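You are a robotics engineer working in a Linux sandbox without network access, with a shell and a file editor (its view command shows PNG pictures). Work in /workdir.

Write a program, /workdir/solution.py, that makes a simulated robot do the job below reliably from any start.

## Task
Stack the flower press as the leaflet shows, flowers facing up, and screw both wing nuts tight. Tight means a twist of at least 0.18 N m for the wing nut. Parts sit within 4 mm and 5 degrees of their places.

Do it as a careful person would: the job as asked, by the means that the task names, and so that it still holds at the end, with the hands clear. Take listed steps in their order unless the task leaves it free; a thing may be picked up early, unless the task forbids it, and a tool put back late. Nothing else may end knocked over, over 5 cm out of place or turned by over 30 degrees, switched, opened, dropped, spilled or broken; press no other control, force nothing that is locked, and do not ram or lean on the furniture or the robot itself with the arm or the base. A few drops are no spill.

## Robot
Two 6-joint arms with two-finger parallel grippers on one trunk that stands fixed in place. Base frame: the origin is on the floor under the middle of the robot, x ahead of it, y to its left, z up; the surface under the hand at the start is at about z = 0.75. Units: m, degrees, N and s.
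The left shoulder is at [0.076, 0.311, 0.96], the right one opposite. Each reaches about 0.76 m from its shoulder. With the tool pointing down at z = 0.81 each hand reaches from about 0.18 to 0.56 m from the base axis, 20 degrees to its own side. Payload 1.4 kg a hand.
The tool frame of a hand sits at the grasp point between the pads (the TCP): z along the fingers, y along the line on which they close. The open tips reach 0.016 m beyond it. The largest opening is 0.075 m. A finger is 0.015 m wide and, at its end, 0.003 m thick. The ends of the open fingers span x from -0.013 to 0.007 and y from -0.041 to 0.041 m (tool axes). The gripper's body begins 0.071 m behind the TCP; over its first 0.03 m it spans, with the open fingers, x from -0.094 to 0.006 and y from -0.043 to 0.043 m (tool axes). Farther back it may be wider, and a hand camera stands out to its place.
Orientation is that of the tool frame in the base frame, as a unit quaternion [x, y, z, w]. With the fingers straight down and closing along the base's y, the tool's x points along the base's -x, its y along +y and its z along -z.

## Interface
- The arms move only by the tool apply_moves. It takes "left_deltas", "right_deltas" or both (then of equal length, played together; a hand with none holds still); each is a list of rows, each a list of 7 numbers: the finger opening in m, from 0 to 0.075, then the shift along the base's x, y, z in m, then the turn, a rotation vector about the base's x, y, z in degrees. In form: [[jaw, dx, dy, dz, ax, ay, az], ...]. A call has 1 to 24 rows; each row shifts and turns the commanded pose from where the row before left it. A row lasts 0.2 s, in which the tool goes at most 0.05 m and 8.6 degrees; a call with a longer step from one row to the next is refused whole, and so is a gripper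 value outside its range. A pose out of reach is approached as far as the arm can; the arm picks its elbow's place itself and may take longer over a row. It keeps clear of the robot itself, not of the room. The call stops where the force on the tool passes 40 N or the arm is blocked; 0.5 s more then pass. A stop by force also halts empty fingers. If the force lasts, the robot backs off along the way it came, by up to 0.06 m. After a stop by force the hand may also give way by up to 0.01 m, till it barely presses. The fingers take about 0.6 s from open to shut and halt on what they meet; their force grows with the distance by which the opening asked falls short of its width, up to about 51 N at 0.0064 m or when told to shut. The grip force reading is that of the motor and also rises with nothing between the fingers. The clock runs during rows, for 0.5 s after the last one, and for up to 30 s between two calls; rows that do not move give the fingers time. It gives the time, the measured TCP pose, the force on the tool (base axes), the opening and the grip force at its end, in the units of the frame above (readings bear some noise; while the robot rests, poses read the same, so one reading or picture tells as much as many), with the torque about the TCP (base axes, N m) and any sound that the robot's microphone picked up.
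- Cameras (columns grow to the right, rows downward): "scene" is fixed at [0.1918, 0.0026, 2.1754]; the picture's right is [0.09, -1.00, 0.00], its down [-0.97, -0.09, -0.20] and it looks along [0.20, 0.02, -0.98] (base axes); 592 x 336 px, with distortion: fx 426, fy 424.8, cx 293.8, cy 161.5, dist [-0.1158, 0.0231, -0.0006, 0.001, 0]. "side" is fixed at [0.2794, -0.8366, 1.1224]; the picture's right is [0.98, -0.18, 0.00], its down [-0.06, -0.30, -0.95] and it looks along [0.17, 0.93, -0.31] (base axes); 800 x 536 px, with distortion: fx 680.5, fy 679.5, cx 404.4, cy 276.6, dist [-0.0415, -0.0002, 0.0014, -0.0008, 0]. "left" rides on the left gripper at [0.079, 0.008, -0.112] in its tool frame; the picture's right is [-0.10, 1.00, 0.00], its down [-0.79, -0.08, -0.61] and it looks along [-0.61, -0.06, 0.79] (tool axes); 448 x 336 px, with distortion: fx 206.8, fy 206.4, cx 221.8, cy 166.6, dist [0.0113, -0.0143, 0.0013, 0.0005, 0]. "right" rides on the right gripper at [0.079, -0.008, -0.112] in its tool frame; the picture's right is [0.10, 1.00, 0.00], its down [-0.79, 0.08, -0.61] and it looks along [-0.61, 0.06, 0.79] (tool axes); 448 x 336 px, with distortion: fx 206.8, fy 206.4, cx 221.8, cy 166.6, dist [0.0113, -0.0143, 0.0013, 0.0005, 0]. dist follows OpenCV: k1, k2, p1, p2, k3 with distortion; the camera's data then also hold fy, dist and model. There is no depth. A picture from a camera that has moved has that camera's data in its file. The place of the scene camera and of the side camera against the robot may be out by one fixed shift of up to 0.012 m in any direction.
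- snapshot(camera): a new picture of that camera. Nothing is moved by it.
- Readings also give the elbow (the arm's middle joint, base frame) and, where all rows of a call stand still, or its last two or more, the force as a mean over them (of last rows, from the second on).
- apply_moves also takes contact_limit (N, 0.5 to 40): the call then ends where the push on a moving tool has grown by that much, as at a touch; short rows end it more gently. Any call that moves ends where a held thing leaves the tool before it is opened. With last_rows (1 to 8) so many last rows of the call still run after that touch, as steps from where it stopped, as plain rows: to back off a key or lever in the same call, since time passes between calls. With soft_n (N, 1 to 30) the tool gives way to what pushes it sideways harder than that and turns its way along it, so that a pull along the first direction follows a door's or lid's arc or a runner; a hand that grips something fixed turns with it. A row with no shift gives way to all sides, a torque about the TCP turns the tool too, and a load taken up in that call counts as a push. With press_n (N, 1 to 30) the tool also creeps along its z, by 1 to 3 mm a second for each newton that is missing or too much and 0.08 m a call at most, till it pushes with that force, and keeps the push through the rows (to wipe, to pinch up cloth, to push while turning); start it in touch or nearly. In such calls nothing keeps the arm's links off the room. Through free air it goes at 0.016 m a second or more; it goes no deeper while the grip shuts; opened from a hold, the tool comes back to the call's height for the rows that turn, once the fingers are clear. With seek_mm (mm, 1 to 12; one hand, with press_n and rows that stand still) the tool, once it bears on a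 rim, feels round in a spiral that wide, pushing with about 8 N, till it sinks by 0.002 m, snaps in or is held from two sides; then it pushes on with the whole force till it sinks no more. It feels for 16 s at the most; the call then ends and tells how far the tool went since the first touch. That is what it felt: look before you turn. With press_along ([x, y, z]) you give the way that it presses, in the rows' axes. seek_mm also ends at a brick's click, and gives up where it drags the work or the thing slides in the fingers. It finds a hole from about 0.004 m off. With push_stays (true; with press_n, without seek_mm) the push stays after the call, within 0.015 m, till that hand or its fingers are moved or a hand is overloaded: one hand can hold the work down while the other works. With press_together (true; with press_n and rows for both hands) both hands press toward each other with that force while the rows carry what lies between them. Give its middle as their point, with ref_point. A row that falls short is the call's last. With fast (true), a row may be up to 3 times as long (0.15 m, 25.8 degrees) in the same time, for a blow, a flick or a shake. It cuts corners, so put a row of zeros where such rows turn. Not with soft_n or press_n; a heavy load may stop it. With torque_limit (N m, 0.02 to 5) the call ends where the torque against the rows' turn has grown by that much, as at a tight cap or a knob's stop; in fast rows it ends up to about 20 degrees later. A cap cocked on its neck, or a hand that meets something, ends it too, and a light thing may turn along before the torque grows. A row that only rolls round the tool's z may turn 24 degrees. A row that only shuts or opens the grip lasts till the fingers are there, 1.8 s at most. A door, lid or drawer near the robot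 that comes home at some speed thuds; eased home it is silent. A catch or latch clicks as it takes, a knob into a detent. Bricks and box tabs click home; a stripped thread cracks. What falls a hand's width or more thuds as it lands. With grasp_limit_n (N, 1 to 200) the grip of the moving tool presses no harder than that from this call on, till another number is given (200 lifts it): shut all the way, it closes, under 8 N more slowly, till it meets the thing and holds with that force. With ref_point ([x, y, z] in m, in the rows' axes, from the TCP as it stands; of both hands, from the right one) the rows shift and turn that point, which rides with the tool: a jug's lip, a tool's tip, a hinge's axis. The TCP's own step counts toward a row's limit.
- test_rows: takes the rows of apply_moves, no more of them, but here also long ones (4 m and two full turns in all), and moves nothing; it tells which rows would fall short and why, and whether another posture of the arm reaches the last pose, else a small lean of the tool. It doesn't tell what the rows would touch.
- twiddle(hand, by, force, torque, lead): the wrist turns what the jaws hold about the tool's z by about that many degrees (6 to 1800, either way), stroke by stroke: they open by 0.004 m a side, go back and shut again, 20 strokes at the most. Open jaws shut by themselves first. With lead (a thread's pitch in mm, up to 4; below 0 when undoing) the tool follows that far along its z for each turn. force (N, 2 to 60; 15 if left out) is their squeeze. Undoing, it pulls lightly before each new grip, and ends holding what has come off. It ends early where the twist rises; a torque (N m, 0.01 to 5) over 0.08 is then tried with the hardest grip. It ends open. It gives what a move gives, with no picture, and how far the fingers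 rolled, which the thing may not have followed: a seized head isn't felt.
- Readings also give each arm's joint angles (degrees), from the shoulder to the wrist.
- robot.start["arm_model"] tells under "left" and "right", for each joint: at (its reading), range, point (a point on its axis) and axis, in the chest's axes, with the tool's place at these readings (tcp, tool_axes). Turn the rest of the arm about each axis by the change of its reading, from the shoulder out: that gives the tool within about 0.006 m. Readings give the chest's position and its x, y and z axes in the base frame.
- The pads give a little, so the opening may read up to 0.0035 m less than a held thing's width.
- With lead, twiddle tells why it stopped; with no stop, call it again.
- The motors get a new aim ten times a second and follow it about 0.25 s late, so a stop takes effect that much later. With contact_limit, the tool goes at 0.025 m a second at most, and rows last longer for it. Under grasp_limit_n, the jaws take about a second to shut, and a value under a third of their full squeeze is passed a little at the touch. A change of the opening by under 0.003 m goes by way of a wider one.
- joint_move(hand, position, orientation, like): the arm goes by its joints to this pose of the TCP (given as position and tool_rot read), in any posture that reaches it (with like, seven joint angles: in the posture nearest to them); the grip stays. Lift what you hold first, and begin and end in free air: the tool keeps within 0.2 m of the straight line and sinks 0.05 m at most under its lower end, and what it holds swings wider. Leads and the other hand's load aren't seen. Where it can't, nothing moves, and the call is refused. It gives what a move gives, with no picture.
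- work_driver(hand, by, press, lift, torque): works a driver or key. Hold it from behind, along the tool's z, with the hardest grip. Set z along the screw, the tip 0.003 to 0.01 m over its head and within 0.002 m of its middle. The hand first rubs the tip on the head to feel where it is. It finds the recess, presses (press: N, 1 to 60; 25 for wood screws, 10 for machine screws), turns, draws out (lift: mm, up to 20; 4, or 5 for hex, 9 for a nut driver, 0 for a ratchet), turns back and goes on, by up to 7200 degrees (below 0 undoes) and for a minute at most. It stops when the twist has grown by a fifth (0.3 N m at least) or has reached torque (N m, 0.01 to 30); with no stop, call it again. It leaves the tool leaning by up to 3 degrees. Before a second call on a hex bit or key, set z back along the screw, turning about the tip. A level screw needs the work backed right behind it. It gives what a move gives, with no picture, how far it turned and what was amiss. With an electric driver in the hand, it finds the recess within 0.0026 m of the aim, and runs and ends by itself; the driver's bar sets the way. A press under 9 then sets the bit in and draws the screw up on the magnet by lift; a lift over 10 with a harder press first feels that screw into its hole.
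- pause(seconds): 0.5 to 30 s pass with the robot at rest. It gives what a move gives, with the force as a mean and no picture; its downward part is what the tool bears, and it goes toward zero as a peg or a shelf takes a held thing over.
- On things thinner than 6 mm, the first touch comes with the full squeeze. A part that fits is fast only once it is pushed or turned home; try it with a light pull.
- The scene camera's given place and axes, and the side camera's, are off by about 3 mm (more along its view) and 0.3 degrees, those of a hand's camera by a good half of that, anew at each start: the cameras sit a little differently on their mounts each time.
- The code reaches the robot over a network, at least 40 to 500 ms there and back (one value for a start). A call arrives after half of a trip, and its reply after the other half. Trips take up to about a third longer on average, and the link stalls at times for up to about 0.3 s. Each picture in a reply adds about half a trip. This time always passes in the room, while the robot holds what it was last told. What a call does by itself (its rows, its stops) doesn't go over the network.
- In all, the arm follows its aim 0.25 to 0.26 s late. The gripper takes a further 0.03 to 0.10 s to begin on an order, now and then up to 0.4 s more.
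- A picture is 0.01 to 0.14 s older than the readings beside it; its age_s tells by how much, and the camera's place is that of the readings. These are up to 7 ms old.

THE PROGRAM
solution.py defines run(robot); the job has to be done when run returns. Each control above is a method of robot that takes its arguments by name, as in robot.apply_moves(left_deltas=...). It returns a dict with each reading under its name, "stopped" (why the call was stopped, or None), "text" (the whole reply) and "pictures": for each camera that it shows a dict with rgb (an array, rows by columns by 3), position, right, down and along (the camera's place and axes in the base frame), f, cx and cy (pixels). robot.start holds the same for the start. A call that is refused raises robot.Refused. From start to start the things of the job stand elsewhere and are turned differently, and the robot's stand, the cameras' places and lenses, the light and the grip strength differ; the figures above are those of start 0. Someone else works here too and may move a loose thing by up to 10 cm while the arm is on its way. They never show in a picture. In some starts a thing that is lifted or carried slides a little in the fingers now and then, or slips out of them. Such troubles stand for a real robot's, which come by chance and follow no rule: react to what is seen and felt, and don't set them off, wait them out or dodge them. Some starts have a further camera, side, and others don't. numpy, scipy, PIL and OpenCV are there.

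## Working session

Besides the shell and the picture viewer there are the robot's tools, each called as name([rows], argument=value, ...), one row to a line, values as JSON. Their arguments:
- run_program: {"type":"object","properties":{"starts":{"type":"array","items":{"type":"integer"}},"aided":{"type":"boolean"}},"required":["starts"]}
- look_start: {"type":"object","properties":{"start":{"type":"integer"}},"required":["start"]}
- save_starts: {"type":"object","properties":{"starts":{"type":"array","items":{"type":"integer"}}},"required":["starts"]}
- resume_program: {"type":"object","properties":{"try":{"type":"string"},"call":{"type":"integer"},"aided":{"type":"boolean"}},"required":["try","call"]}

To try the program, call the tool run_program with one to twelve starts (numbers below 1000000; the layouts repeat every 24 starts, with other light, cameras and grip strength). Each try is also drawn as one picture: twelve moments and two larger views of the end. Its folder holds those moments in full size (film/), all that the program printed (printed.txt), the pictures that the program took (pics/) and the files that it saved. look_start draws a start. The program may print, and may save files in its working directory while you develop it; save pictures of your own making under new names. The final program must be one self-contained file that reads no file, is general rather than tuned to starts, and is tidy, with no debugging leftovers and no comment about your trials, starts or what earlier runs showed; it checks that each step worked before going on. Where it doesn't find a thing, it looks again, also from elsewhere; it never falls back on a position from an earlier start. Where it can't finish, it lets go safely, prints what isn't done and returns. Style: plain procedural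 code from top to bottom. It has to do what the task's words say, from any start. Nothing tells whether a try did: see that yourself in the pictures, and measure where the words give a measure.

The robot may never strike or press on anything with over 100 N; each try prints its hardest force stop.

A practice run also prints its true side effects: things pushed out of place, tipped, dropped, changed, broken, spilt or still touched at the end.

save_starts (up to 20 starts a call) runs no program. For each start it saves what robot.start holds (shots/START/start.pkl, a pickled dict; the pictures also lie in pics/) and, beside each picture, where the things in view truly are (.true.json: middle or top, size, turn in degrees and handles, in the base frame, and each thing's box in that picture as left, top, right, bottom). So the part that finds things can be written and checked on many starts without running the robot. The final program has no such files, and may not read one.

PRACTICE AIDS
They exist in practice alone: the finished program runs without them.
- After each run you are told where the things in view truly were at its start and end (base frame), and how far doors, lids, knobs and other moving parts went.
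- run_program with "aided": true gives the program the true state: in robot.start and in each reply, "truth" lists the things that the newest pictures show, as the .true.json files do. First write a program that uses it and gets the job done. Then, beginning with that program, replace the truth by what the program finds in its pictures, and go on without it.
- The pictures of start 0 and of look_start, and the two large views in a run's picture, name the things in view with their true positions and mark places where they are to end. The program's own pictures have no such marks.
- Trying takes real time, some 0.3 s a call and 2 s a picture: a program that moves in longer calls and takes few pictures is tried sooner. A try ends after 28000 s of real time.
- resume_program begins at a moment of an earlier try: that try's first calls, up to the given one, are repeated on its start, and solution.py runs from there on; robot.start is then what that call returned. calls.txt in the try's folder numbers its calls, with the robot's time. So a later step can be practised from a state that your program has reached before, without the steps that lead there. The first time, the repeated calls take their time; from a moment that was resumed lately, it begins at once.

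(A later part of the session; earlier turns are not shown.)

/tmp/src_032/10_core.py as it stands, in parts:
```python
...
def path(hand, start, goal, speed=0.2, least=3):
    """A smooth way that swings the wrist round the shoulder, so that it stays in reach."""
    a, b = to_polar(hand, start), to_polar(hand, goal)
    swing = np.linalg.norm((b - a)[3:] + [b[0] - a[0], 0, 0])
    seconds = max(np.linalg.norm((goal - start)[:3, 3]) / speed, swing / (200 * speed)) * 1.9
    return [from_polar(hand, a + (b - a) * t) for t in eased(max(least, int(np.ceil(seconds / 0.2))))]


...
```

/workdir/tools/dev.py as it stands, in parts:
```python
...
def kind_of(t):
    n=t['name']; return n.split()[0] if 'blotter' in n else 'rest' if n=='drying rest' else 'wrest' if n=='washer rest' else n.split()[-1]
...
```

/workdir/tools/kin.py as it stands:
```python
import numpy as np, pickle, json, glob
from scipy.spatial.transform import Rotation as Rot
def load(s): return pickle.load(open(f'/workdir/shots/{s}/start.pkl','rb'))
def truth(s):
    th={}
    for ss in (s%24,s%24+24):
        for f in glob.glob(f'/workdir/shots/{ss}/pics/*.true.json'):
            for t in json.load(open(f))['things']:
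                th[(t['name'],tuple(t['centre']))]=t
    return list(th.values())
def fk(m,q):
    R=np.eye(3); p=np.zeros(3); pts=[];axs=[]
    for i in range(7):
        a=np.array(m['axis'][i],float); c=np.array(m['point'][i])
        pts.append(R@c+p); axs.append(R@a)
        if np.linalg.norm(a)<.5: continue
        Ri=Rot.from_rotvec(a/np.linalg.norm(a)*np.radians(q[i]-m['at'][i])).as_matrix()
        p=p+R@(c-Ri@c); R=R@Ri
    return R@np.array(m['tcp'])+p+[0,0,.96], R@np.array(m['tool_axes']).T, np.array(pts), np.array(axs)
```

```bash
cd /workdir; cat src/30_calib.py src/27_small.py; sed -n 1,140p src/20_vision.py
```

```text
# ---------------------------------------------------------------- calibration

def sighting(hand, point, heading, pitch, stand_off):
    """The tool pose from which the camera has a point in the free part of its picture."""
    tool = hang(heading, pitch)
    tool[:3, 3] = point - apply(tool @ state['mount'][hand], np.array([0, -0.38, 0.92]) * stand_off)
    return tool


def viewpoint(hand, point, heading, pitch, stand_off):
    """A sighting with a heading that counts from the arm's direction, as nearly as the arm reaches it."""
    polar = to_polar(hand, sighting(hand, point, azimuth_of(hand, shift(*point)) + heading, pitch, stand_off))
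    polar[2:4] = max(polar[2], TABLE + 0.08), np.clip(polar[3], -100, 100)
    pose = within_reach(hand, from_polar(hand, polar), 15)
    return shift(y=min(wall_gap(pose) - 0.02, 0)) @ pose


def adjust(sightings, parts, guess):
    """Fit the errors of both arms and the scene camera, and the parts' places, to all sightings."""
    count = len(ERROR_SPREAD)
    spreads = np.concatenate([ERROR_SPREAD, ERROR_SPREAD, spread(9, 0.35), [0.3]]
                             + [spread([20, 20, 0.2], [0.03, 0.03, 5])] * len(parts)
                             + [spread(0.6, 0.1)] * len(sightings))
    own = {'left': np.arange(count), 'right': np.arange(count) + count, 'scene': np.arange(7) + 2 * count}
    first_part = 2 * count + 7
    x = np.r_[guess, np.zeros(len(spreads) - len(guess))]

    def camera_pose(view, values):
        hand, errors = view['camera'], values[:-6]
        if hand not in SIDE:
            return view['given'] @ twist(errors[:6]) @ twist(values[-6:])
        return camera_on(hand, true_pose(hand, view['reading'], errors), errors) @ twist(values[-6:])

    for rounds in range(3):
        normal, pull = np.diag(spreads ** -2.0), -x / spreads ** 2
        for number, (view, fits) in enumerate(sightings):
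            columns = np.r_[own[view['camera']], first_part + 6 * (len(parts) + number) + np.arange(6)]
            camera = camera_pose(view, x[columns])
            if rounds == 0:
                view['slopes'] = np.array([untwist(inverse(camera) @ camera_pose(view, x[columns] + step)) / 1e-5
                                           for step in np.eye(len(columns)) * 1e-5]).T
            for index, fit in fits.items():
                part_columns = first_part + 6 * index + np.arange(6)
                relative = inverse(camera) @ parts[index]['at'] @ twist(x[part_columns])
                slopes, ones, misses = fit['equations'][:, :6], fit['equations'][:, 6], fit['equations'][:, 7]
                misses = misses - slopes @ untwist(inverse(fit['at']) @ view['at'] @ relative)
                misses -= ones * (x[columns[-7]] - view['bloom'])
                rows = np.zeros((len(misses), len(x)))
                rows[:, columns] = -slopes @ adjoint(inverse(relative)) @ view['slopes']
                rows[:, part_columns], rows[:, columns[-7]] = slopes, ones
                fresh = rounds == 0 and number == len(sightings) - 1
                weight = 1 if fresh else 1 / (1 + misses @ misses / (ones @ ones))
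                normal += weight * rows.T @ rows
                pull += weight * rows.T @ misses
        x += np.linalg.solve(normal, pull)
    for hand in SIDE:
        state['errors'][hand] = x[own[hand]]
        state['shift'][hand] = arm_shift(hand, x[own[hand]])
    state['scene_twist'] = x[own['scene'][:6]]
    return x, [{**part, 'at': part['at'] @ twist(x[first_part + 6 * i:][:6])} for i, part in enumerate(parts)]


def sight_parts(view, parts, covers):
    """Each part's own fit in a view whose place is unsure."""
    near = {i: part for i, part in enumerate(parts) if seen(view, project(view, face_points(part))).mean() > 0.2}
    best = {}
    for freedom in (spread(4, 1.2), spread(8, 3), spread(16, 2), spread(12, 4)):
        if len(best) >= 0.6 * len(near):
            break
        correction = search(view, near.values(), view['tool'], freedom)
        bare = without(view, *(apply(correction, body) for body in covers))
        fits = {i: refine(bare, {**part, 'at': correction @ part['at']}, spread(3, 1.2)) for i, part in near.items()}
        best = max(best, {i: fit for i, fit in fits.items() if sound(fit)}, key=len)
    return best


def calibrate(scene, parts):
    """The joints read some degrees off: learn by how much, from pictures of the parts that lie flat."""
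    flat = [part for part in parts if part['kind'] != 'board' and not part['covered']]
    covers = [corners(part, 0.008) for part in parts if part['kind'] == 'board']
    sightings = [(scene, dict(enumerate(flat)))]
    guess, placed = adjust(sightings, flat, [])
    base = next(part for part in flat if part['kind'] == 'base')['at'][:3, 3]
    for hand in SIDE:
        own = sorted((part['at'] for part in flat if part['kind'] != 'base' and part['at'][1, 3] * SIDE[hand] > 0),
                     key=lambda pose: radius_of(hand, pose))
        own = [pose[:3, 3] for pose in own] or [base]
        near, middle, far = own[0], np.mean(own, axis=0), own[-1]
        good = 0
        for point, heading, pitch, stand_off in [
                (middle, 0, 10, 0.33), (near, 85, 0, 0.28), (near, 70, 25, 0.2), (far, 0, 30, 0.24), (near, 0, 0, 0.2),
                (near, -75, 20, 0.2), (middle, -85, 0, 0.28), (base, -45, 10, 0.27), (base, 0, 28, 0.22),
                (base, 45, 10, 0.25)]:
            travel(hand, viewpoint(hand, point, heading * SIDE[hand], pitch, stand_off), settle=3)
            view = take_view(hand)
            fits = sight_parts(view, placed, covers)
            if fits:
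                sightings.append((view, fits))
                guess, placed = adjust(sightings, flat, guess)
                good += 1
        park(hand)
        if good < 6:
            raise Trouble(f'the {hand} camera sees too little of the parts')




# ---------------------------------------------------------------- seeing washers and wing nuts

def circle(radius, z=0.0, count=24):
    angles = np.arange(count) * 2 * np.pi / count
    return np.c_[radius * np.cos(angles), radius * np.sin(angles), np.full(count, z)]


def solids(kind):
    """The convex bodies of a washer or a wing nut; z counts from the top of the ring."""
    radius, _, height = RINGS[kind]
    wing = np.array([(x, y, z) for x, z in WING for y in (-0.00125, 0.00125)])
    return [np.r_[circle(radius), circle(radius, -height)]] + ([wing, wing * [-1, 1, 1]] if kind == 'nut' else [])


def on_level(view, point, z):
    """Where the camera's ray through a point meets a height."""
    eye = view['at'][:3, 3]
    return eye + (point - eye) * (z - eye[2]) / (point[2] - eye[2])


def peaks_of(scores, least, apart):
    peaks = np.argwhere((scores > least) & (scores == cv2.dilate(scores, np.ones((apart, apart)))))
    return sorted(peaks, key=lambda peak: -scores[tuple(peak)])


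def ring_scores(view, kind, frame, size, step):
    """How well the edges round each place on a frame's xy plane follow the two circles of a ring."""
    margin = round(0.014 / step)
    image, valid = from_above(view, frame, np.array(size) + 2 * margin * step, step)
    shade, tint = shade_and_tint(image)
    colour = cv2.GaussianBlur(np.dstack([shade, 2 * tint]), (0, 0), 0.0004 / step)
    slope = (np.gradient(colour, axis=0) + 1j * np.gradient(colour, axis=1)) * 0.001 / step
    power = cv2.GaussianBlur((np.abs(slope) ** 2).sum(-1), (0, 0), 0.001 / step)
    field = (slope ** 2).sum(-1) * valid / (power + 0.04 ** 2)
    x, y = np.mgrid[-margin:margin + 1, -margin:margin + 1] * step
    outer, inner = (np.exp(-((np.hypot(x, y) - radius) / max(step, 0.0005)) ** 2) for radius in RINGS[kind][:2])
    kernel = np.exp(2j * np.arctan2(y, x)) * (0.65 * outer / outer.sum() + 0.35 * inner / inner.sum())
    scores = cv2.filter2D(field.real, -1, kernel.real) + cv2.filter2D(field.imag, -1, kernel.imag)
    return scores[margin:-margin, margin:-margin]


def ring_near(view, kind, frame, reach):
    """The likeliest ring near the origin of a frame, on its xy plane."""
    step = 0.00025
    scores = ring_scores(view, kind, frame, (2 * reach, 2 * reach), step)
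    cell = np.array(np.unravel_index(scores.argmax(), scores.shape))
    return {'kind': kind, 'at': frame @ shift(*cell * step - reach), 'fit': scores.max()}


def find_washers(view, frame, size):
    step = 0.001
    scores = ring_scores(view, 'washer', frame, size, step)
    return [ring_near(view, 'washer', frame @ shift(*peak * step - np.array(size) / 2), 0.002)
            for peak in peaks_of(scores, 0.3, 19)[:8]]


def brass(view):
    """The view as one channel that is high for brass, and low for grey, for red and for the orange of wood."""
    red, green, blue = np.moveaxis(np.log(view['image'] + 8), -1, 0)
    return {**view, 'image': green - blue - 1.1 * (red - green)}


def nut_silhouette(eye, yaw, step, size):
    """What an eye sees of a wing nut at the origin, laid on the xy plane."""
    image = np.zeros((round(size / step) + 1,) * 2, np.uint8)
    for body in solids('nut'):
        body = apply(turn(yaw), body)
        flat = eye[:2] + (body[:, :2] - eye[:2]) * eye[2] / (eye[2] - body[:, 2:])
        cv2.fillConvexPoly(image, cv2.convexHull(((flat[:, ::-1] + size / 2) / step * 16).astype(np.int32)), 255, shift=4)
    return cv2.GaussianBlur(image.astype(np.float32), (0, 0), np.linalg.norm(eye) / 200 / step)


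def nut_near(view, frame, reach, step=0.0005):
    """The likeliest wing nut near the origin of a frame, with the top of its boss on the xy plane."""
    size = 0.044
    image, valid = from_above(brass(view), frame, (size + 2 * reach,) * 2, step)
    image = np.clip(image - float(np.percentile([0, *image[valid]], 65)), 0, 0.3)
    eye = apply(inverse(frame), view['at'][:3, 3])
    scores = np.array([cv2.matchTemplate(image, nut_silhouette(eye, yaw, step, size), cv2.TM_CCOEFF_NORMED)
                       for yaw in range(0, 180, 6)])
    yaw, *cell = np.unravel_index(scores.argmax(), scores.shape)
    return {'kind': 'nut', 'at': frame @ shift(*np.array(cell) * step - reach) @ turn(6 * yaw), 'fit': scores.max()}


def find_nuts(view, frame, size):
    step = 0.002
    image, valid = from_above(brass(view), frame, size, step)
    image = cv2.GaussianBlur(image, (0, 0), 2)
    xx, yy, xy = (cv2.Sobel(image, -1, *order) for order in ((2, 0), (0, 2), (1, 1)))
    blobs = (-(xx + yy) / 2 - np.hypot((xx - yy) / 2, xy)) * cv2.erode(valid.astype(np.uint8), np.ones((9, 9)))
    return [nut_near(view, frame @ shift(*peak * step - np.array(size) / 2), 0.008)
            for peak in peaks_of(blobs, 0.05, 15)[:12]]


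def round_on_wood(view, point, radius, reach):
    """The middle of a grey or dark disc on wood near a point, told by its rim on the camera's side, and its fit."""
    red, _, blue = np.moveaxis(np.log(view['image'] + 8), -1, 0)
    rim = circle(1, count=48)
    rim = rim[rim @ (view['at'][:3, 3] - point) > -0.2 * distance(view['at'], shift(*point))]
    for step, span in ((0.0005, reach), (0.000125, 0.0005)):
        steps = np.arange(-span, span + step / 2, step)
        middles = point + [(x, y, 0) for x in steps for y in steps]
        inside, outside = (project(view, middles[:, None] + rim * (radius + gap)) for gap in (-0.0007, 0.0007))
        contrasts = np.tanh((sample(2 * red - blue, outside) - sample(2 * red - blue, inside)) / 0.7)
        fits = np.where(seen(view, inside) & seen(view, outside), contrasts, 0.1).mean(1)
        point = middles[fits.argmax()]
    return point, fits.max()
# ---------------------------------------------------------------- pictures

def given_pose(picture):
    pose = shift(*picture['position'])
    pose[:3, :3] = Rotation.from_matrix(np.array([picture[axis] for axis in ('right', 'down', 'along')]).T).as_matrix()
    return pose


def camera_on(hand, tool, errors=None):
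    errors = state['errors'][hand] if errors is None else errors
    return tool @ state['mount'][hand] @ twist(errors[13:19])


def project(view, points):
    local = apply(inverse(view['at']), points)
    depth = np.maximum(local[..., 2], 1e-3)
    x, y = local[..., 0] / depth, local[..., 1] / depth
    lens = view['lens']
    k1, k2, p1, p2, k3 = lens.get('dist', np.zeros(5))
    r2 = np.minimum(x * x + y * y, 2.5)
    radial = 1 + r2 * (k1 + r2 * (k2 + r2 * k3))
    u = x * radial + 2 * p1 * x * y + p2 * (r2 + 2 * x * x)
    v = y * radial + 2 * p2 * x * y + p1 * (r2 + 2 * y * y)
    return np.stack([lens['f'] * u + lens['cx'], lens.get('fy', lens['f']) * v + lens['cy']], -1)


def sample(image, pixels, border=cv2.BORDER_REPLICATE):
    grid = np.clip(pixels, -999, 9999).astype(np.float32).reshape(len(pixels), -1, 2)
    return cv2.remap(image, grid, None, cv2.INTER_LINEAR, borderMode=border).reshape(pixels.shape[:-1] + image.shape[2:])


def seen(view, pixels):
    return sample(view['clear'], pixels, cv2.BORDER_CONSTANT) > 0.99


def without(view, *bodies, margin=3):
    """The view, less what these convex bodies (arrays of points) hide."""
    hidden = np.zeros(view['clear'].shape, np.uint8)
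    for points in bodies:
        depth = apply(inverse(view['at']), points)[:, 2] - 0.01
        front, behind = np.flatnonzero(depth > 0), np.flatnonzero(depth <= 0)
        if not len(front):
            continue
        cuts = [(points[i] * depth[j] - points[j] * depth[i]) / (depth[j] - depth[i]) for i in front for j in behind]
        pixels = project(view, np.array([*points[front], *cuts]))
        hull = cv2.convexHull(pixels.round().astype(np.int32))
        cv2.fillPoly(hidden, [hull], 1)
        cv2.polylines(hidden, [hull], True, 1, max(1, 2 * margin - 1))
    return {**view, 'clear': view['clear'] * (1 - hidden)}


def gripper_bodies(opening):
    """The fingers and the gripper's body, as points in the tool frame."""
    finger = [(0.004, 0, 0.016), (-0.006, 0, 0.016), (0.004, 0.003, 0.016), (0.004, 0.014, -0.03),
              (0.004, 0.026, -0.064), (0.004, 0, -0.064), (-0.04, 0.003, -0.028), (-0.088, 0.008, -0.06)]
    body = [(x, y, z) for x in (0.004, -0.094) for y in (-0.045, 0.045) for z in (-0.064, -0.13)]
    return [np.array(body)] + [(np.array(finger) + [0, opening / 2, 0]) * [1, side, 1] for side in (1, -1)]


def arm_bodies(hand):
    """The links of an arm, as points in the base frame."""
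    tool = tool_at(hand)
    centre = apply(tool, -WRIST_TO_TCP)
    joints = [shoulder(hand), state['reply'][hand + '_elbow'], centre - 0.074 * tool[:3, 2], centre - [0, 0, 0.11]]
    ball = np.array(list(itertools.product((-0.04, 0.04), repeat=3)))
    links = [np.r_[ball + a, ball + b] for a, b in zip(joints, joints[1:])]
    return links + [apply(tool, body) for body in (*gripper_bodies(OPEN), ball / 2 + state['mount'][hand][:3, 3])]


def take_view(camera):
    picture = state['robot'].snapshot(camera=camera)['pictures'][camera]
    image = picture['rgb'].astype(np.float32)
    clear = np.zeros(image.shape[:2], np.float32)
    clear[2:-2, 2:-2] = 1
    view = {'camera': camera, 'image': image, 'clear': clear, 'bloom': 0.0,
            'lens': {key: picture[key] for key in ('f', 'fy', 'cx', 'cy', 'dist') if key in picture}}
    if camera not in SIDE:
        view.update(given=given_pose(picture), at=given_pose(picture) @ twist(state['scene_twist']))
        return without(view, *arm_bodies('left'), *arm_bodies('right'), margin=1)
    reading = given_pose(picture) @ inverse(state['mount'][camera])
    tool = true_pose(camera, reading)
    view.update(reading=reading, tool=tool, at=camera_on(camera, tool), bloom=state['errors'][camera][19])
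    return without(view, *(apply(tool, body) for body in gripper_bodies(width_of(camera))), margin=5)


def from_above(view, frame, size, step):
    """The picture laid on the xy plane of a frame (rows along x), and where it is valid."""
    x, y = np.meshgrid(*(np.arange(-s / 2, s / 2 + step / 2, step) for s in size), indexing='ij')
    pixels = project(view, apply(frame, np.stack([x, y, 0 * x], -1)))
    return sample(view['image'], pixels), seen(view, pixels)


# ---------------------------------------------------------------- fitting outlines

def outline(kind, step=0.005, holes=True):
    """Points round a part's top face, their outward normals, and the side (4: a hole) of each."""
    length, width, _ = SIZE[kind]
    rows = []
    for side, (nx, ny) in enumerate([(1, 0), (-1, 0), (0, 1), (0, -1)]):
        half = (width if nx else length) / 2 - 0.004
        for s in np.linspace(-half, half, int(2 * half / step * (1.5 if nx else 1)) + 1):
            rows.append((nx * length / 2 + abs(ny) * s, ny * width / 2 + abs(nx) * s, 0, nx, ny, 0, side))
    if holes and kind != 'base':
        for x, angle in itertools.product((BOLT_X, -BOLT_X), np.arange(12) * np.pi / 6):
            nx, ny = np.cos(angle), np.sin(angle)
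            rows.append((x - nx * HOLE_RADIUS, -ny * HOLE_RADIUS, 0, nx, ny, 0, 4))
    rows = np.array(rows)
    return rows[:, :3], rows[:, 3:6], rows[:, 6].astype(int)


def contrast(inside, outside, any_colour):
    """How much an edge stands out; a face counts as brighter than its visible sides and the table."""
    step = inside - outside
    brighter = step.mean(-1)
    return np.where(any_colour, np.maximum(brighter, 0.8 * np.sqrt((step ** 2).mean(-1))), brighter)


def measure_edges(view, pose, model, thickness, reach):
    """Look for each edge point up to reach pixels along its normal; a wide side face counts with both its edges.

    Gives the pixels by which the edge lies outside the model (nan where there is none), their
    derivatives by a twist of the part, and which points are in view.
    """
    local, local_normals, sides = model
    points, normals = apply(pose, local), local_normals @ pose[:3, :3].T
    pixels = project(view, points)
    moves = np.stack([project(view, points + 1e-4 * axis) - pixels for axis in pose[:3, :3].T], -1) / 1e-4
    along = np.einsum('nij,nj->ni', moves, np.cross([0, 0, 1], local_normals))
    across = np.stack([along[:, 1], -along[:, 0]], -1) / (np.linalg.norm(along, axis=1, keepdims=True) + 1e-9)
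    gradient = np.einsum('ni,nij->nj', across, moves)
    flip = np.sign((gradient * local_normals).sum(1, keepdims=True))
    across, gradient = across * flip, gradient * flip

    offsets = np.arange(-reach - 1.25, reach + 1.3, 0.5)
    image = cv2.GaussianBlur(view['image'], (0, 0), 0.5 + reach / 12)
    feet = project(view, points - thickness * pose[:3, 2])
    side_hidden = ((view['at'][:3, 3] - points) * normals).sum(1) < 0
    side_wide = (((feet - pixels) * across).sum(1) > 3.5) & (sides < 4) & (local[:, 2] == 0) & seen(view, feet)
    upper, lower = (sample(image, p[:, None] + across[:, None] * offsets[:, None]) for p in (pixels, feet))
    both = np.prod([np.maximum(contrast(p[:, :-3], p[:, 3:], True) - 3, 0) for p in (upper, lower)], axis=0) ** 0.5
```

```bash
cd /workdir; cat tools/build.sh tools/ed.py tools/dev.py tools/pics.py tools/calls.py; ls probes tools shots | head -150 | tr '\n' ' '; ls runs | tail -15 | tr '\n' ' '
```

```text
#!/bin/bash
# build.sh probe [python line]: dev build with hooks; build.sh final: plain
cd /workdir
if [ "$1" = final ]; then cat src/[0-8]*.py > solution.py; else cat src/[0-8]*.py src/95_dev.py probes/hooks.py $1 > solution.py; echo "$2" >> solution.py; fi
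python3 -m py_compile solution.py; wc -l solution.py
def sub(path,old,new,count=1):
    s=open(path).read(); assert old in s,(path,old); open(path,'w').write(s.replace(old,new,count))
def swap(path,name,new):
    """replace top-level def name by new text"""
    import re
    s=open(path).read(); m=re.search(r'^def %s\(.*?(?=^\S|\Z)'%name,s.replace('\ndef %s('%name,'\ndef %s('%name),re.S|re.M)
    a=s.index('def %s('%name) if s.startswith('def %s('%name) else s.index('\ndef %s('%name)+1
    m=re.search(r'^\S',s[a+1:][s[a+1:].index('\n'):],re.M); b=len(s) if not m else a+1+s[a+1:].index('\n')+m.start()
    open(path,'w').write(s[:a]+(new.strip('\n')+'\n\n\n' if new.strip() else '')+s[b:])
import sys,glob,time,pickle,json; sys.path.insert(0,'/workdir/tools')
import kin
def source(): return ''.join(open(f).read() for f in sorted(glob.glob('/workdir/src/[0-8]*.py')))
def kind_of(t):
    n=t['name']; return n.split()[0] if 'blotter' in n else 'rest' if n=='drying rest' else 'wrest' if n=='washer rest' else n.split()[-1]
class Fake:
    class Refused(Exception): pass
    def __init__(s,start): s.start=start
    def snapshot(s,camera): return s.start
def overlay(G,view,parts,scale=2,colour=(0,0,255),im=None):
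    import cv2,numpy as np
    if im is None:
        im=view['image'][...,::-1].copy(); im[view['clear']<.5]*=.6; im=cv2.resize(im.astype(np.uint8),None,fx=scale,fy=scale,interpolation=cv2.INTER_CUBIC)
    for p in parts:
        for u in G['project'](view,G['apply'](p['at'],G['outline'](p['kind'])[0])):
            if abs(u).max()<3000: cv2.circle(im,tuple((((u+.5)*scale-.5)*16).astype(int)),16,colour,-1,cv2.LINE_AA,4)
    return im
class Rep:
    """replay log entries"""
    def __init__(s,G,run):
        s.G=G; s.run=run; d=pickle.load(open(f'/workdir/runs/{run}/log.pkl','rb')); s.L=d['log']; s.start=kin.load(0); G['begin'](s); G['state']['mount']=d['mount']
    def view(s,i):
        G=s.G; st=G['state']; e=s.e=s.L[i]; s.i=i; st['reply']=e['r']; st['errors']=e['errors']; st['scene_twist']=e['scene_twist']; st.update(e.get('extra',{}))
        st['shift']={h:G['arm_shift'](h,st['errors'][h]) for h in st['errors']}
        return G['take_view'](e['cam'])
    def call(s,c): return s.view([i for i,e in enumerate(s.L) if e['call']==c][0])
    def snapshot(s,camera): return {'pictures':{camera:{**s.e['pic'],'rgb':rgb_of(s.run,s.i)}}}
def rgb_of(run,i):
    import cv2,os
    fs=sorted((f for f in glob.glob(f'/workdir/runs/{run}/pics/*.png') if '/000_' not in f),key=lambda n:int(os.path.basename(n).split('_')[0]))
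    return cv2.imread(fs[i])[...,::-1]
import sys,pickle,numpy as np,cv2
# pics.py run cols scale idx...
run,cols,sc=sys.argv[1],int(sys.argv[2]),float(sys.argv[3]); L=pickle.load(open(f'/workdir/runs/{run}/log.pkl','rb'))['log']
idx=[]
for a in sys.argv[4:]:
    if ':' in a: idx+=list(range(len(L)))[slice(*[int(x) if x else None for x in a.split(':')])]
    elif a[0]=='c': lo,hi=(a[1:].split('-')*2)[:2]; idx+=[i for i,e in enumerate(L) if int(lo)<=e['call']<=int(hi)]
    else: idx.append(int(a)%len(L))
ims=[]
for i in idx:
    im=cv2.resize(__import__('dev').rgb_of(run,i)[...,::-1],(int(448*sc),int(336*sc)),interpolation=cv2.INTER_CUBIC if sc>1 else cv2.INTER_AREA)
    cv2.putText(im,'%d c%d %s %s'%(i,L[i]['call'],L[i]['cam'][0],L[i]['tag']),(3,im.shape[0]-5),0,.45,(0,255,255),1); ims.append(im)
while len(ims)%cols: ims.append(ims[0]*0)
cv2.imwrite('/workdir/view/a.png',np.vstack([np.hstack(ims[i:i+cols]) for i in range(0,len(ims),cols)]))
# calls.py run lo hi : list calls
import sys; sys.path.insert(0,'/workdir/tools')
from dev import *
exec(source())
run,lo,hi=sys.argv[1],int(sys.argv[2]),int(sys.argv[3]); R=Rep(globals(),run)
C=pickle.load(open(f'/workdir/runs/{run}/log.pkl','rb'))['calls']
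for c in C:
    if not lo<=c['call']<=hi: continue
    h='left' if 'left_deltas' in c['k'] else 'right'; state['reply']=c['r']; state['errors']=c['errors']; state['shift']={k:arm_shift(k,state['errors'][k]) for k in SIDE}
    t=tool_at(h); a=true_pose(h,c['cmd'][h]); rows=c['k'].get(h+'_deltas',[])
    print(c['call'],h[0],'/'.join(n for n in c['by'] if n not in('follow','move','f','g','<lambda>'))[:40],len(rows),'tool',(t[:3,3]*1000).round(1),'tipz %.1f'%(1000*apply(t,(0,0,TIP))[2]),'aim-tool',((a-t)[:3,3]*1000).round(1),'yaw %.1f'%yaw_of(t),to_polar(h,t)[4:].round(1),'w %.4f'%width_of(h),'F',c['r'][h+'_wrist_force'],c['r']['stopped'] or '')
probes: arr.py blk.py cal.py full.py hooks.py jm.py play.py small.py stiff.py stk.py wash.py  shots: 0 1 10 11 12 13 14 15 16 17 18 19 2 20 21 22 23 24 25 26 27 28 29 3 30 31 32 33 34 35 36 37 38 39 4 5 6 7 8 9  tools: __pycache__ build.sh cal0.py cal1.py cal2.py cal3.py calls.py cn0.py cn1.py crop.py cropt.py dev.py ed.py far0.py far1.py far2.py fit0.py fw1.py geo.py hf0.py joints.py k0.py kin.py last.sh lib0.py lib1.py lim.py lint.py mont.py nb0.py nb1.py nb2.py nc0.py nc1.py nu0.py nut0.py nut1.py pics.py plan0.py plan1.py play1.py play2.py play3.py plot0.py sb0.py sb1.py sb2.py sb3.py sb4.py sc0.py sc1.py sc2.py small0.py small1.py small2.py st0.py st1.py sw9.py tab0.py thr.py tip1.py tip2.py tipset.py tq.py vis0.py wa0.py wa1.py wall0.py 030_start4 030_start5 031_start0 032_start30 032_start31 032_start32 032_start33 032_start34 032_start35 032_start36 032_start37 032_start38 032_start39 032_start40 032_start41 
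```

```bash
cd /workdir; ls shots/8 shots/8/pics; python3 - <<'E'
import json,glob,numpy as np,sys
sys.path.insert(0,'tools')
from dev import kind_of
for s in range(24):
    f=glob.glob(f'shots/{s}/pics/*scene*.true.json')[0]
    T=json.load(open(f)); T=T if isinstance(T,list) else T.get('things',T)
    def r(t): 
        c=np.array(t['centre'][:2]); return min(np.linalg.norm(c-[.06,.3]),np.linalg.norm(c-[.06,-.3]))
    print(s,' '.join('%s(%.2f,%.2f r%.3f y%d)'%(kind_of(t),*t['centre'][:2],r(t),t['yaw']) for t in T if kind_of(t) in('nut','base') or r(t)>.6 and kind_of(t) not in('rest','wrest','leaflet','card')))
E
```

```text
shots/8:
pics
start.pkl

shots/8/pics:
000_left.json
000_left.png
000_left.true.json
000_right.json
000_right.png
000_right.true.json
000_scene.json
000_scene.png
000_scene.true.json
000_side.json
000_side.png
000_side.true.json
0 base(0.59,-0.04 r0.592 y-177) nut(0.46,0.08 r0.456 y106) nut(0.39,-0.04 r0.422 y-59)
1 base(0.55,0.12 r0.524 y-83) spacer(0.68,0.42 r0.632 y-79) nut(0.34,0.24 r0.282 y-109) nut(0.64,0.12 r0.609 y41)
2 base(0.54,0.03 r0.553 y-106) yellow(0.68,-0.26 r0.619 y-87) nut(0.36,-0.10 r0.359 y-82) nut(0.65,0.12 r0.613 y-128)
3 base(0.55,0.18 r0.501 y18) nut(0.32,0.24 r0.264 y-156) nut(0.40,0.23 r0.343 y72)
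4 base(0.57,0.07 r0.560 y3) yellow(0.71,-0.26 r0.647 y-92) nut(0.60,-0.05 r0.593 y134) nut(0.35,0.02 r0.399 y117)
5 base(0.54,0.03 r0.551 y137) nut(0.50,-0.11 r0.478 y-109) nut(0.53,-0.39 r0.474 y-132)
6 base(0.49,0.06 r0.493 y-117) nut(0.62,0.21 r0.573 y-14) nut(0.36,0.03 r0.403 y-129)
7 base(0.55,0.00 r0.577 y14) spacer(0.67,0.22 r0.611 y-88) nut(0.29,0.07 r0.322 y-31) nut(0.34,-0.13 r0.329 y165)
8 base(0.60,0.04 r0.605 y-87) yellow(0.75,-0.19 r0.695 y-83) spacer(0.67,0.28 r0.607 y-85) nut(0.74,0.02 r0.739 y161) nut(0.48,0.01 r0.512 y68)
9 base(0.46,-0.04 r0.476 y-121) nut(0.33,-0.17 r0.298 y178) nut(0.61,0.04 r0.608 y-155)
10 base(0.60,0.17 r0.556 y-95) yellow(0.64,-0.09 r0.613 y-88) nut(0.42,0.05 r0.435 y34) nut(0.48,0.09 r0.466 y167)
11 base(0.51,-0.03 r0.522 y92) nut(0.62,0.07 r0.609 y-72) nut(0.42,-0.06 r0.432 y149)
12 base(0.51,0.02 r0.531 y-126) nut(0.68,-0.01 r0.683 y-81) nut(0.63,0.17 r0.580 y-134)
13 base(0.63,-0.02 r0.637 y-79) yellow(0.78,-0.39 r0.723 y-111) spacer(0.70,0.26 r0.640 y-81) nut(0.52,-0.09 r0.503 y-30) nut(0.50,-0.15 r0.464 y64)
14 base(0.59,-0.07 r0.576 y-172) yellow(0.72,-0.39 r0.665 y-106) spacer(0.70,0.14 r0.657 y-111) nut(0.65,-0.19 r0.599 y-119) nut(0.38,-0.12 r0.367 y124)
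15 base(0.55,0.01 r0.569 y-7) nut(0.39,-0.09 r0.389 y-6) nut(0.68,-0.09 r0.652 y37)
16 base(0.54,0.14 r0.502 y72) yellow(0.67,-0.15 r0.629 y-91) nut(0.38,0.01 r0.427 y140) nut(0.36,0.06 r0.381 y-146)
17 base(0.44,-0.04 r0.458 y42) nut(0.24,0.04 r0.312 y29) nut(0.60,-0.24 r0.544 y108)
18 base(0.57,0.08 r0.556 y-78) nut(0.24,0.07 r0.292 y-12) nut(0.43,0.18 r0.384 y-156)
19 base(0.51,0.08 r0.502 y-51) nut(0.32,0.17 r0.293 y-83) nut(0.35,-0.11 r0.350 y-148)
20 base(0.59,0.03 r0.599 y-18) spacer(0.68,0.36 r0.620 y-108) nut(0.39,-0.01 r0.435 y-153) nut(0.47,0.25 r0.409 y-101)
21 base(0.59,0.07 r0.575 y0) yellow(0.71,-0.19 r0.660 y-83) nut(0.62,0.15 r0.575 y74) nut(0.40,0.12 r0.383 y157)
22 base(0.50,0.15 r0.463 y-85) spacer(0.67,0.44 r0.622 y-92) nut(0.39,0.13 r0.373 y-177)
23 base(0.55,0.14 r0.511 y-62) nut(0.39,0.26 r0.327 y-22) nut(0.39,0.13 r0.374 y-86)
```

```bash
cd /workdir; python3 - <<'E'
import json,glob,numpy as np,sys
sys.path.insert(0,'tools')
from dev import kind_of
for s in (8,13,14,12):
    f=glob.glob(f'shots/{s}/pics/*scene*.true.json')[0]
    T=json.load(open(f)); T=T if isinstance(T,list) else T.get('things',T)
    print(s,' '.join('%s(%.3f,%.3f y%d%s)'%(kind_of(t),*t['centre'][:2],t['yaw'],' %s'%t['size'][:2] if 'rest' in kind_of(t) else '') for t in T))
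import cv2
ims=[cv2.resize(cv2.imread(f'shots/{s}/pics/000_scene.png')[40:250,130:470],None,fx=2,fy=2,interpolation=cv2.INTER_CUBIC) for s in (8,13,14,12)]
cv2.imwrite('view/a.png',np.vstack([np.hstack(ims[:2]),np.hstack(ims[2:])]))
E
grep -h "drag\|plan " runs/032_start3[2478]/say.txt | cut -c1-110 | head -40; cat probes/arr.py probes/small.py | head -60
```

```text
8 base(0.604,0.035 y-87) spacer(0.407,0.251 y-85) pink(0.574,-0.213 y-83) spacer(0.494,0.259 y-85) yellow(0.747,-0.192 y-83) spacer(0.580,0.267 y-85) blue(0.488,-0.224 y-83) spacer(0.667,0.276 y-85) board(0.487,-0.209 y-109) washer(0.400,0.104 y-71) washer(0.417,0.055 y-71) nut(0.745,0.022 y161) nut(0.485,0.014 y68) rest(0.537,0.263 y-85 [0.114, 0.324])
13 base(0.634,-0.024 y-79) spacer(0.441,0.224 y-81) pink(0.614,-0.330 y-111) spacer(0.527,0.237 y-81) yellow(0.777,-0.392 y-111) spacer(0.613,0.250 y-81) blue(0.533,-0.299 y-111) spacer(0.699,0.263 y-81) board(0.532,-0.368 y56) washer(0.444,0.031 y-117) washer(0.421,-0.016 y-117) nut(0.516,-0.087 y-30) nut(0.498,-0.147 y64) wrest(0.433,0.007 y-117 [0.09, 0.036]) rest(0.570,0.243 y-81 [0.114, 0.324])
14 base(0.589,-0.072 y-172) spacer(0.455,0.238 y-111) pink(0.552,-0.340 y-106) spacer(0.536,0.206 y-111) yellow(0.719,-0.388 y-106) spacer(0.617,0.175 y-111) blue(0.468,-0.316 y-106) spacer(0.698,0.143 y-111) board(0.498,-0.387 y-18) washer(0.419,0.026 y-101) washer(0.409,-0.025 y-101) nut(0.648,-0.186 y-119) nut(0.380,-0.121 y124) wrest(0.414,0.000 y-101 [0.09, 0.036]) rest(0.576,0.191 y-111 [0.114, 0.324]) rest(0.594,-0.352 y-106 [0.114, 0.324])
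12 base(0.514,0.024 y-126) spacer(0.380,0.368 y-95) pink(0.457,-0.244 y-81) spacer(0.466,0.360 y-95) yellow(0.629,-0.218 y-81) spacer(0.553,0.351 y-95) blue(0.371,-0.257 y-81) spacer(0.639,0.343 y-95) board(0.607,-0.267 y-7) washer(0.345,0.034 y-64) washer(0.368,-0.013 y-64) nut(0.679,-0.012 y-81) nut(0.626,0.173 y-134) wrest(0.357,0.011 y-64 [0.09, 0.036]) rest(0.500,-0.238 y-81 [0.114, 0.324]) rest(0.510,0.355 y-95 [0.114, 0.324])
[113 268s] plan left spacer r 0.349 score -4.8 [-93.  20.   0.]
[153 338s] plan right pink r 0.522 score -1504.3 [92. -0. -4.]
[161 346s] plan right pink r 0.522 score -1504.3 [92. -0. -4.]
[169 356s] plan right pink r 0.522 score -1504.3 [92. -0. -4.]
[177 365s] plan right pink r 0.522 score -1504.3 [92. -0. -4.]
[185 374s] plan right pink r 0.522 score -1504.3 [92. -0. -4.]
[193 383s] plan right pink r 0.522 score -1504.3 [92. -0. -4.]
[201 392s] plan right pink r 0.522 score -1504.3 [92. -0. -4.]
[104 257s] plan left spacer r 0.336 score -1500.0 [82.  0. -0.]
[114 266s] plan left spacer r 0.336 score -1500.0 [82.  0. -0.]
[124 280s] plan left spacer r 0.336 score -1500.0 [82.  0. -0.]
[134 293s] plan left spacer r 0.336 score -1500.0 [82.  0. -0.]
[144 306s] plan left spacer r 0.336 score -1500.0 [82.  0. -0.]
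[154 318s] plan left spacer r 0.336 score -1500.0 [82.  0. -0.]
[164 332s] plan left spacer r 0.336 score -1500.0 [82.  0. -0.]
[123 312s] plan left spacer r 0.389 score -2.4 [-85.  20.   0.]
[163 390s] plan right pink r 0.556 score -4.4 [79. 10. -4.]
[209 480s] plan left spacer r 0.472 score -2.4 [-86.  20.   0.]
[250 560s] plan right yellow r 0.723 score -1000.0 [79. -0. -0.]
[250 560s] drag yellow [-56.1, 21.4]
[262 592s] plan right yellow r 0.717 score -1000.0 [79. -0. -0.]
[262 592s] drag yellow [-51.2, 20.1]
[274 623s] plan right yellow r 0.714 score -1000.0 [79. -0. -0.]
[274 623s] drag yellow [-46.6, 18.1]
[286 654s] plan right yellow r 0.711 score -1000.0 [79. -0. -0.]
[286 654s] drag yellow [-79.2, 30.9]
[305 694s] plan right yellow r 0.706 score -1000.0 [78. -0. -0.]
[305 694s] drag yellow [-148.9, 58.5]
[318 732s] plan right yellow r 0.704 score -1000.0 [78. -0. -0.]
[318 732s] drag yellow [-148.8, 58.9]
[331 768s] plan right yellow r 0.699 score -1000.0 [78. -0. -0.]
[331 768s] drag yellow [-144.0, 57.3]
[344 803s] plan right yellow r 0.700 score -1000.0 [78. -0. -0.]
[344 803s] drag yellow [-144.0, 57.2]
[364 847s] plan right yellow r 0.700 score -1000.0 [78. -0. -0.]
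[364 847s] drag yellow [-144.0, 57.4]
[377 884s] plan right yellow r 0.700 score -1000.0 [78. -0. -0.]
[377 884s] drag yellow [-144.0, 57.3]
[390 919s] plan right yellow r 0.701 score -1000.0 [78. -0. -0.]
[390 919s] drag yellow [-144.0, 57.4]
def show_parts(parts): say([(p['kind'],int(p['covered'])) for p in parts])
_la=look_at
def look_at(hand,part,freedom,hidden=()):
    f=_la(hand,part,freedom,hidden); say('look',hand,part['kind'],f and ('%.2f'%f['fit'],tw(untwist(inverse(part['at'])@f['at'])),vs_truth(f))); return f
_pc=plan_carry
def run(robot):
    begin(Tap(robot))
    try:
        scene,parts=survey(); find_edges(scene); scene,parts=survey(); show_parts(parts)
        calibrate(scene,parts)
        scene,parts=survey(); state['base']=level(next(p for p in parts if p['kind']=='base')['at'],.765)
        state['nuts']=[shift(*t['centre'][:2],TABLE) for t in true_things('nut')]
        checkpoint('cal')
        board=next(p for p in parts if p['kind']=='board')
        bare=bare_table(scene); t0=time.process_time()
        goal,cost=choose_work_place(bare|footprint(base_part(),.012)|footprint(board,.012)); say('goal',mm(goal[:2,3]),yaw_of(goal),cost,'cpu',time.process_time()-t0)
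        clear_board(board,bare&~footprint({'kind':'base','at':goal},.02))
        scene,parts=survey(); show_parts(parts)
        goal,cost=choose_work_place(bare_table(scene)|footprint(base_part(),.012)); say('goal',mm(goal[:2,3]),yaw_of(goal),cost)
        carry_base(goal); say('base',mm(state['base'][:2,3]),yaw_of(state['base']))
        scene,parts=survey(); show_parts(parts); checkpoint('arr')
    finally: save_log()
def run(robot):
    begin(Tap(robot))
    try:
        scene,parts=survey(); find_edges(scene); scene,parts=survey()
        calibrate(scene,parts)
        scene,parts=survey(); state['base']=level(next(p for p in parts if p['kind']=='base')['at'],.765)
        print(len(parts),'parts')
        checkpoint('cal'); T=DEV['truth']
        for t in [t for t in robot.start['truth'] if kind_of(t)=='nut']+[t for t in robot.start['truth'] if kind_of(t)=='washer'][:1]:
            p=shift(*t['centre']); hand=min(SIDE,key=lambda h:radius_of(h,p)); park(PARTNER[hand])
            travel(hand,viewpoint(hand,p[:3,3],0,15,.26),height=.88); take_view(hand)
            travel(hand,viewpoint(hand,p[:3,3],50*SIDE[hand],10,.18),height=.88); take_view(hand)
            az=azimuth_of(hand,p); yaw=t['yaw']+(90 if kind_of(t)=='washer' else 0)
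            g=p@hang(az+wrap(yaw-az,180))@shift(z=-.011)
            if ease(hand,g)>0 and clear_of_press(g):
                travel(hand,raised(hand,g,.04),height=.86,jaw=.04); take_view(hand)
                move(hand,shift(z=.004)@g,speed=.1,settle=1); take_view(hand); rise(hand,.08,OPEN)
    finally: save_log()
```

View /workdir/view/a.png

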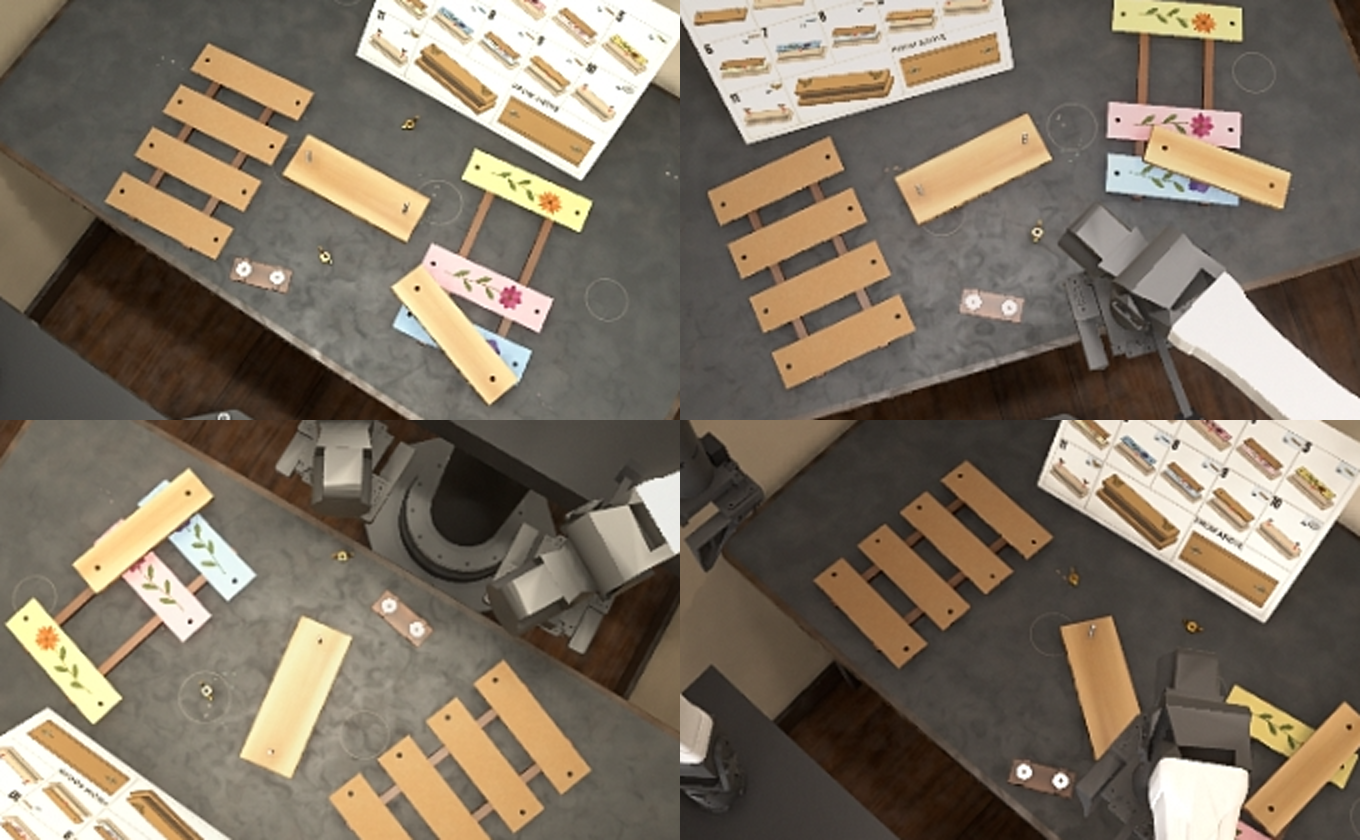

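```bash
cd /workdir; for s in 36 39 35; do echo == $s; grep -n "pick \|drag\|TROUBLE\|small .* nut" runs/032_start$s/say.txt | cut -c1-150 | head -24; done; grep -h -B1 -A1 "drag " runs/03[0-2]_start{[0-9],1?,25,30,31,33,39,40,41}/say.txt 2>/dev/null | cut -c1-90 | head -40
```

```text
== 36
1:[59 157s] small left nut ('0.94', [629.5, 174.5, 758.0], 48, [3.5, 1.5, -8.5, 2.0])
2:[66 177s] small right nut ('0.91', [678.0, -11.5, 758.0], 96, [-1.0, 0.5, -8.5, -3.0])
46:[238 510s] drag yellow [-74.1, -11.3]
88:[379 775s] drag spacer [-139.4, 13.3]
118:[482 974s] pick right [-15.   0.   0.]
127:[523 1046s] pick left [64.  0.  0.]
135:[563 1124s] small right nut ('0.91', [677.5, -12.5, 758.0], 102, [-1.5, -0.5, -8.5, 3.0])
136:[566 1133s] pick left [-1. 46.  0.]
137:[569 1144s] small left nut ('0.92', [680.5, -14.0, 758.0], 96, [1.5, -2.0, -8.5, -3.0])
138:[581 1161s] small left nut ('0.91', [680.5, -13.5, 758.0], 96, [1.5, -1.5, -8.5, -3.0])
139:[597 1192s] small right nut ('0.80', [690.5, -23.0, 758.0], 144, [-1.5, -1.0, -8.5, -8.0])
140:[600 1201s] pick right [ 0. 46.  0.]
141:[603 1212s] small right nut ('0.91', [688.5, -23.0, 758.0], 150, [-3.5, -1.0, -8.5, -2.0])
142:[618 1242s] small right nut ('0.96', [692.0, -22.0, 758.0], 150, [0.0, -0.0, -8.5, -2.0])
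143:[621 1250s] drag nut [-73.2, -32.2]
144:[632 1280s] small right nut ('0.96', [691.0, -20.5, 758.0], 162, [1.0, 0.5, -8.5, -3.0])
145:[635 1288s] drag nut [-73.1, -32.4]
146:[646 1318s] small right nut None
147:[651 1334s] small left nut ('0.94', [627.0, 172.0, 758.0], 48, [1.0, -1.0, -8.5, 2.0])
148:[654 1342s] pick left [44. 30.  0.]
149:[657 1352s] small left nut ('0.97', [626.0, 171.0, 758.0], 48, [0.0, -2.0, -8.5, 2.0])
150:[664 1361s] small left nut ('0.97', [627.0, 171.0, 758.0], 48, [1.0, -2.0, -8.5, 2.0])
152:[687 1408s] small right nut ('0.95', [364.2, -82.0, 758.0], 18, [2.2, -1.0, -8.5, -2.0])
153:[687 1408s] pick right [-16.   0.   0.]
== 39
1:[60 156s] small right nut ('0.97', [678.0, -89.0, 758.0], 36, [1.0, 1.0, -8.5, -1.0])
2:[76 195s] small right nut ('0.97', [389.5, -92.5, 758.0], 174, [0.5, -0.5, -8.5, 0.0])
46:[246 519s] drag yellow [-144.9, 4.6]
87:[384 778s] drag spacer [-143.8, -42.7]
116:[483 964s] pick right [-31.   8.   0.]
127:[539 1072s] pick right [-30.  32.   0.]
144:[593 1166s] small right nut ('0.97', [391.0, -93.0, 758.0], 174, [2.0, -1.0, -8.5, 0.0])
145:[593 1166s] pick right [-36.   5.   0.]
146:[595 1171s] small right nut ('0.97', [391.0, -93.5, 758.0], 174, [2.0, -1.5, -8.5, 0.0])
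147:[602 1180s] small right nut ('0.94', [391.0, -93.0, 758.0], 174, [2.0, -1.0, -8.5, 0.0])
166:[804 1633s] small right nut ('0.95', [679.5, -91.0, 758.0], 30, [2.5, -1.0, -8.5, -7.0])
167:[807 1641s] pick right [13. 46.  0.]
168:[810 1651s] small right nut ('0.92', [679.5, -88.0, 758.0], 36, [2.5, 2.0, -8.5, -1.0])
169:[818 1662s] small right nut ('0.93', [681.0, -89.0, 758.0], 36, [4.0, 1.0, -8.5, -1.0])
171:[840 1706s] small left nut ('0.95', [380.4, 4.5, 758.0], 6, [-0.6, -1.5, -8.5, -2.0])
172:[840 1706s] pick left [46.  5.  0.]
173:[842 1712s] small left nut ('0.97', [382.9, 7.0, 758.0], 12, [1.9, 1.0, -8.5, 4.0])
174:[849 1721s] small left nut ('0.91', [382.9, 6.0, 758.0], 6, [1.9, 0.0, -8.5, -2.0])
== 35
1:[55 159s] small left nut ('0.89', [626.0, 66.0, 758.0], 108, [3.0, -1.0, -8.5, 0.0])
2:[60 174s] small right nut ('0.96', [417.0, -55.5, 758.0], 150, [1.0, -0.5, -8.5, 1.0])
47:[252 588s] drag yellow [-134.8, 37.8]
89:[390 867s] drag spacer [-158.2, -24.0]
118:[499 1097s] pick right [-46.   0.   0.]
128:[562 1247s] pick right [-44.   0.   0.]
137:[598 1315s] small right nut ('0.96', [417.5, -57.0, 758.0], 150, [1.5, -2.0, -8.5, 1.0])
138:[598 1315s] pick right [-59.   0.   0.]
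139:[600 1322s] small right nut ('0.92', [419.0, -57.0, 758.0], 150, [3.0, -2.0, -8.5, 1.0])
140:[608 1334s] small right nut ('0.92', [418.5, -56.5, 758.0], 150, [2.5, -1.5, -8.5, 1.0])
159:[805 1824s] small left nut ('0.90', [626.0, 64.0, 758.0], 102, [3.0, -3.0, -8.5, -6.0])
160:[808 1831s] pick left [-52.  42.   0.]
161:[811 1841s] small left nut ('0.94', [624.0, 63.5, 758.0], 108, [1.0, -3.5, -8.5, 0.0])
162:[818 1852s] small left nut ('0.95', [625.0, 64.5, 758.0], 108, [2.0, -2.5, -8.5, 0.0])
165:[854 1926s] small left nut ('0.89', [628.5, 67.0, 758.0], 102, [3.5, 0.0, -8.5, -6.0])
166:[856 1929s] small left nut ('0.88', [630.5, 66.5, 758.0], 102, [5.5, -0.5, -8.5, -6.0])
167:[859 1937s] pick left [-52.  42.   0.]
168:[862 1947s] small left nut ('0.97', [626.5, 64.5, 758.0], 108, [1.5, -2.5, -8.5, 0.0])
169:[870 1960s] small left nut ('0.97', [626.5, 65.5, 758.0], 108, [1.5, -1.5, -8.5, 0.0])
172:[906 2033s] small left nut ('0.92', [629.0, 65.0, 758.0], 108, [3.0, -2.0, -8.5, 1.0])
173:[911 2048s] small right nut None
174:[916 2063s] small left nut ('0.94', [628.0, 63.0, 758.0], 108, [2.0, -4.0, -8.5, 1.0])
175:[919 2070s] pick left [-56.  42.   0.]
176:[922 2081s] small left nut ('0.97', [628.5, 63.0, 758.0], 108, [2.5, -4.0, -8.5, 1.0])
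[301 634s] plan right yellow r 0.599 score -1002.4 [82. 20. -0.]
[301 634s] drag yellow [-154.3, 42.2]
[314 668s] plan right yellow r 0.463 score -2.4 [84. 20. -0.]
--
[359 750s] plan left spacer r 0.506 score -10.3 [87. 20.  4.]
[359 750s] drag spacer [-63.0, 15.9]
[370 776s] plan left spacer r 0.451 score -4.8 [92. 30. -0.]
--
[640 1295s] plan left spacer r 0.591 score -1004.9 [91. 30. -0.]
[640 1295s] drag spacer [-150.3, 37.8]
[651 1324s] plan left spacer r 0.456 score -4.9 [92. 30. -0.]
--
[266 629s] plan right yellow r 0.582 score -1000.0 [87.  0. -0.]
[266 629s] drag yellow [-137.6, -25.9]
[279 666s] plan right yellow r 0.462 score 0.0 [87.  0. -0.]
--
[319 740s] plan left spacer r 0.542 score -12.5 [94.  0. -8.]
[319 740s] drag spacer [-98.1, -19.5]
[330 768s] plan left spacer r 0.447 score 0.0 [94.  0. -0.]
--
[413 928s] plan left spacer r 0.629 score -1000.0 [93.  0. -0.]
[413 928s] drag spacer [-181.5, -35.9]
[425 960s] plan left spacer r 0.459 score 0.0 [94.  0. -0.]
--
[261 661s] plan right yellow r 0.620 score -1001.2 [95. 10.  0.]
[261 661s] drag yellow [-179.8, -7.5]
[275 702s] plan right yellow r 0.453 score -2.5 [97. 10.  0.]
--
[405 982s] plan left spacer r 0.592 score -1000.6 [76.  0.  0.]
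[405 982s] drag spacer [-150.2, 55.3]
[417 1017s] plan left spacer r 0.452 score -0.6 [76.  0.  0.]
--
[363 823s] plan left spacer r 0.560 score -29.2 [84. 10. -8.]
[363 823s] drag spacer [-119.8, -7.7]
[375 854s] plan left spacer r 0.456 score 0.0 [80.  0.  0.]
--
[242 520s] plan right yellow r 0.648 score -1000.0 [87. -0. -0.]
[242 520s] drag yellow [-179.8, 7.9]
[254 553s] plan right yellow r 0.541 score -3.2 [85. -0. -4.]
--
```

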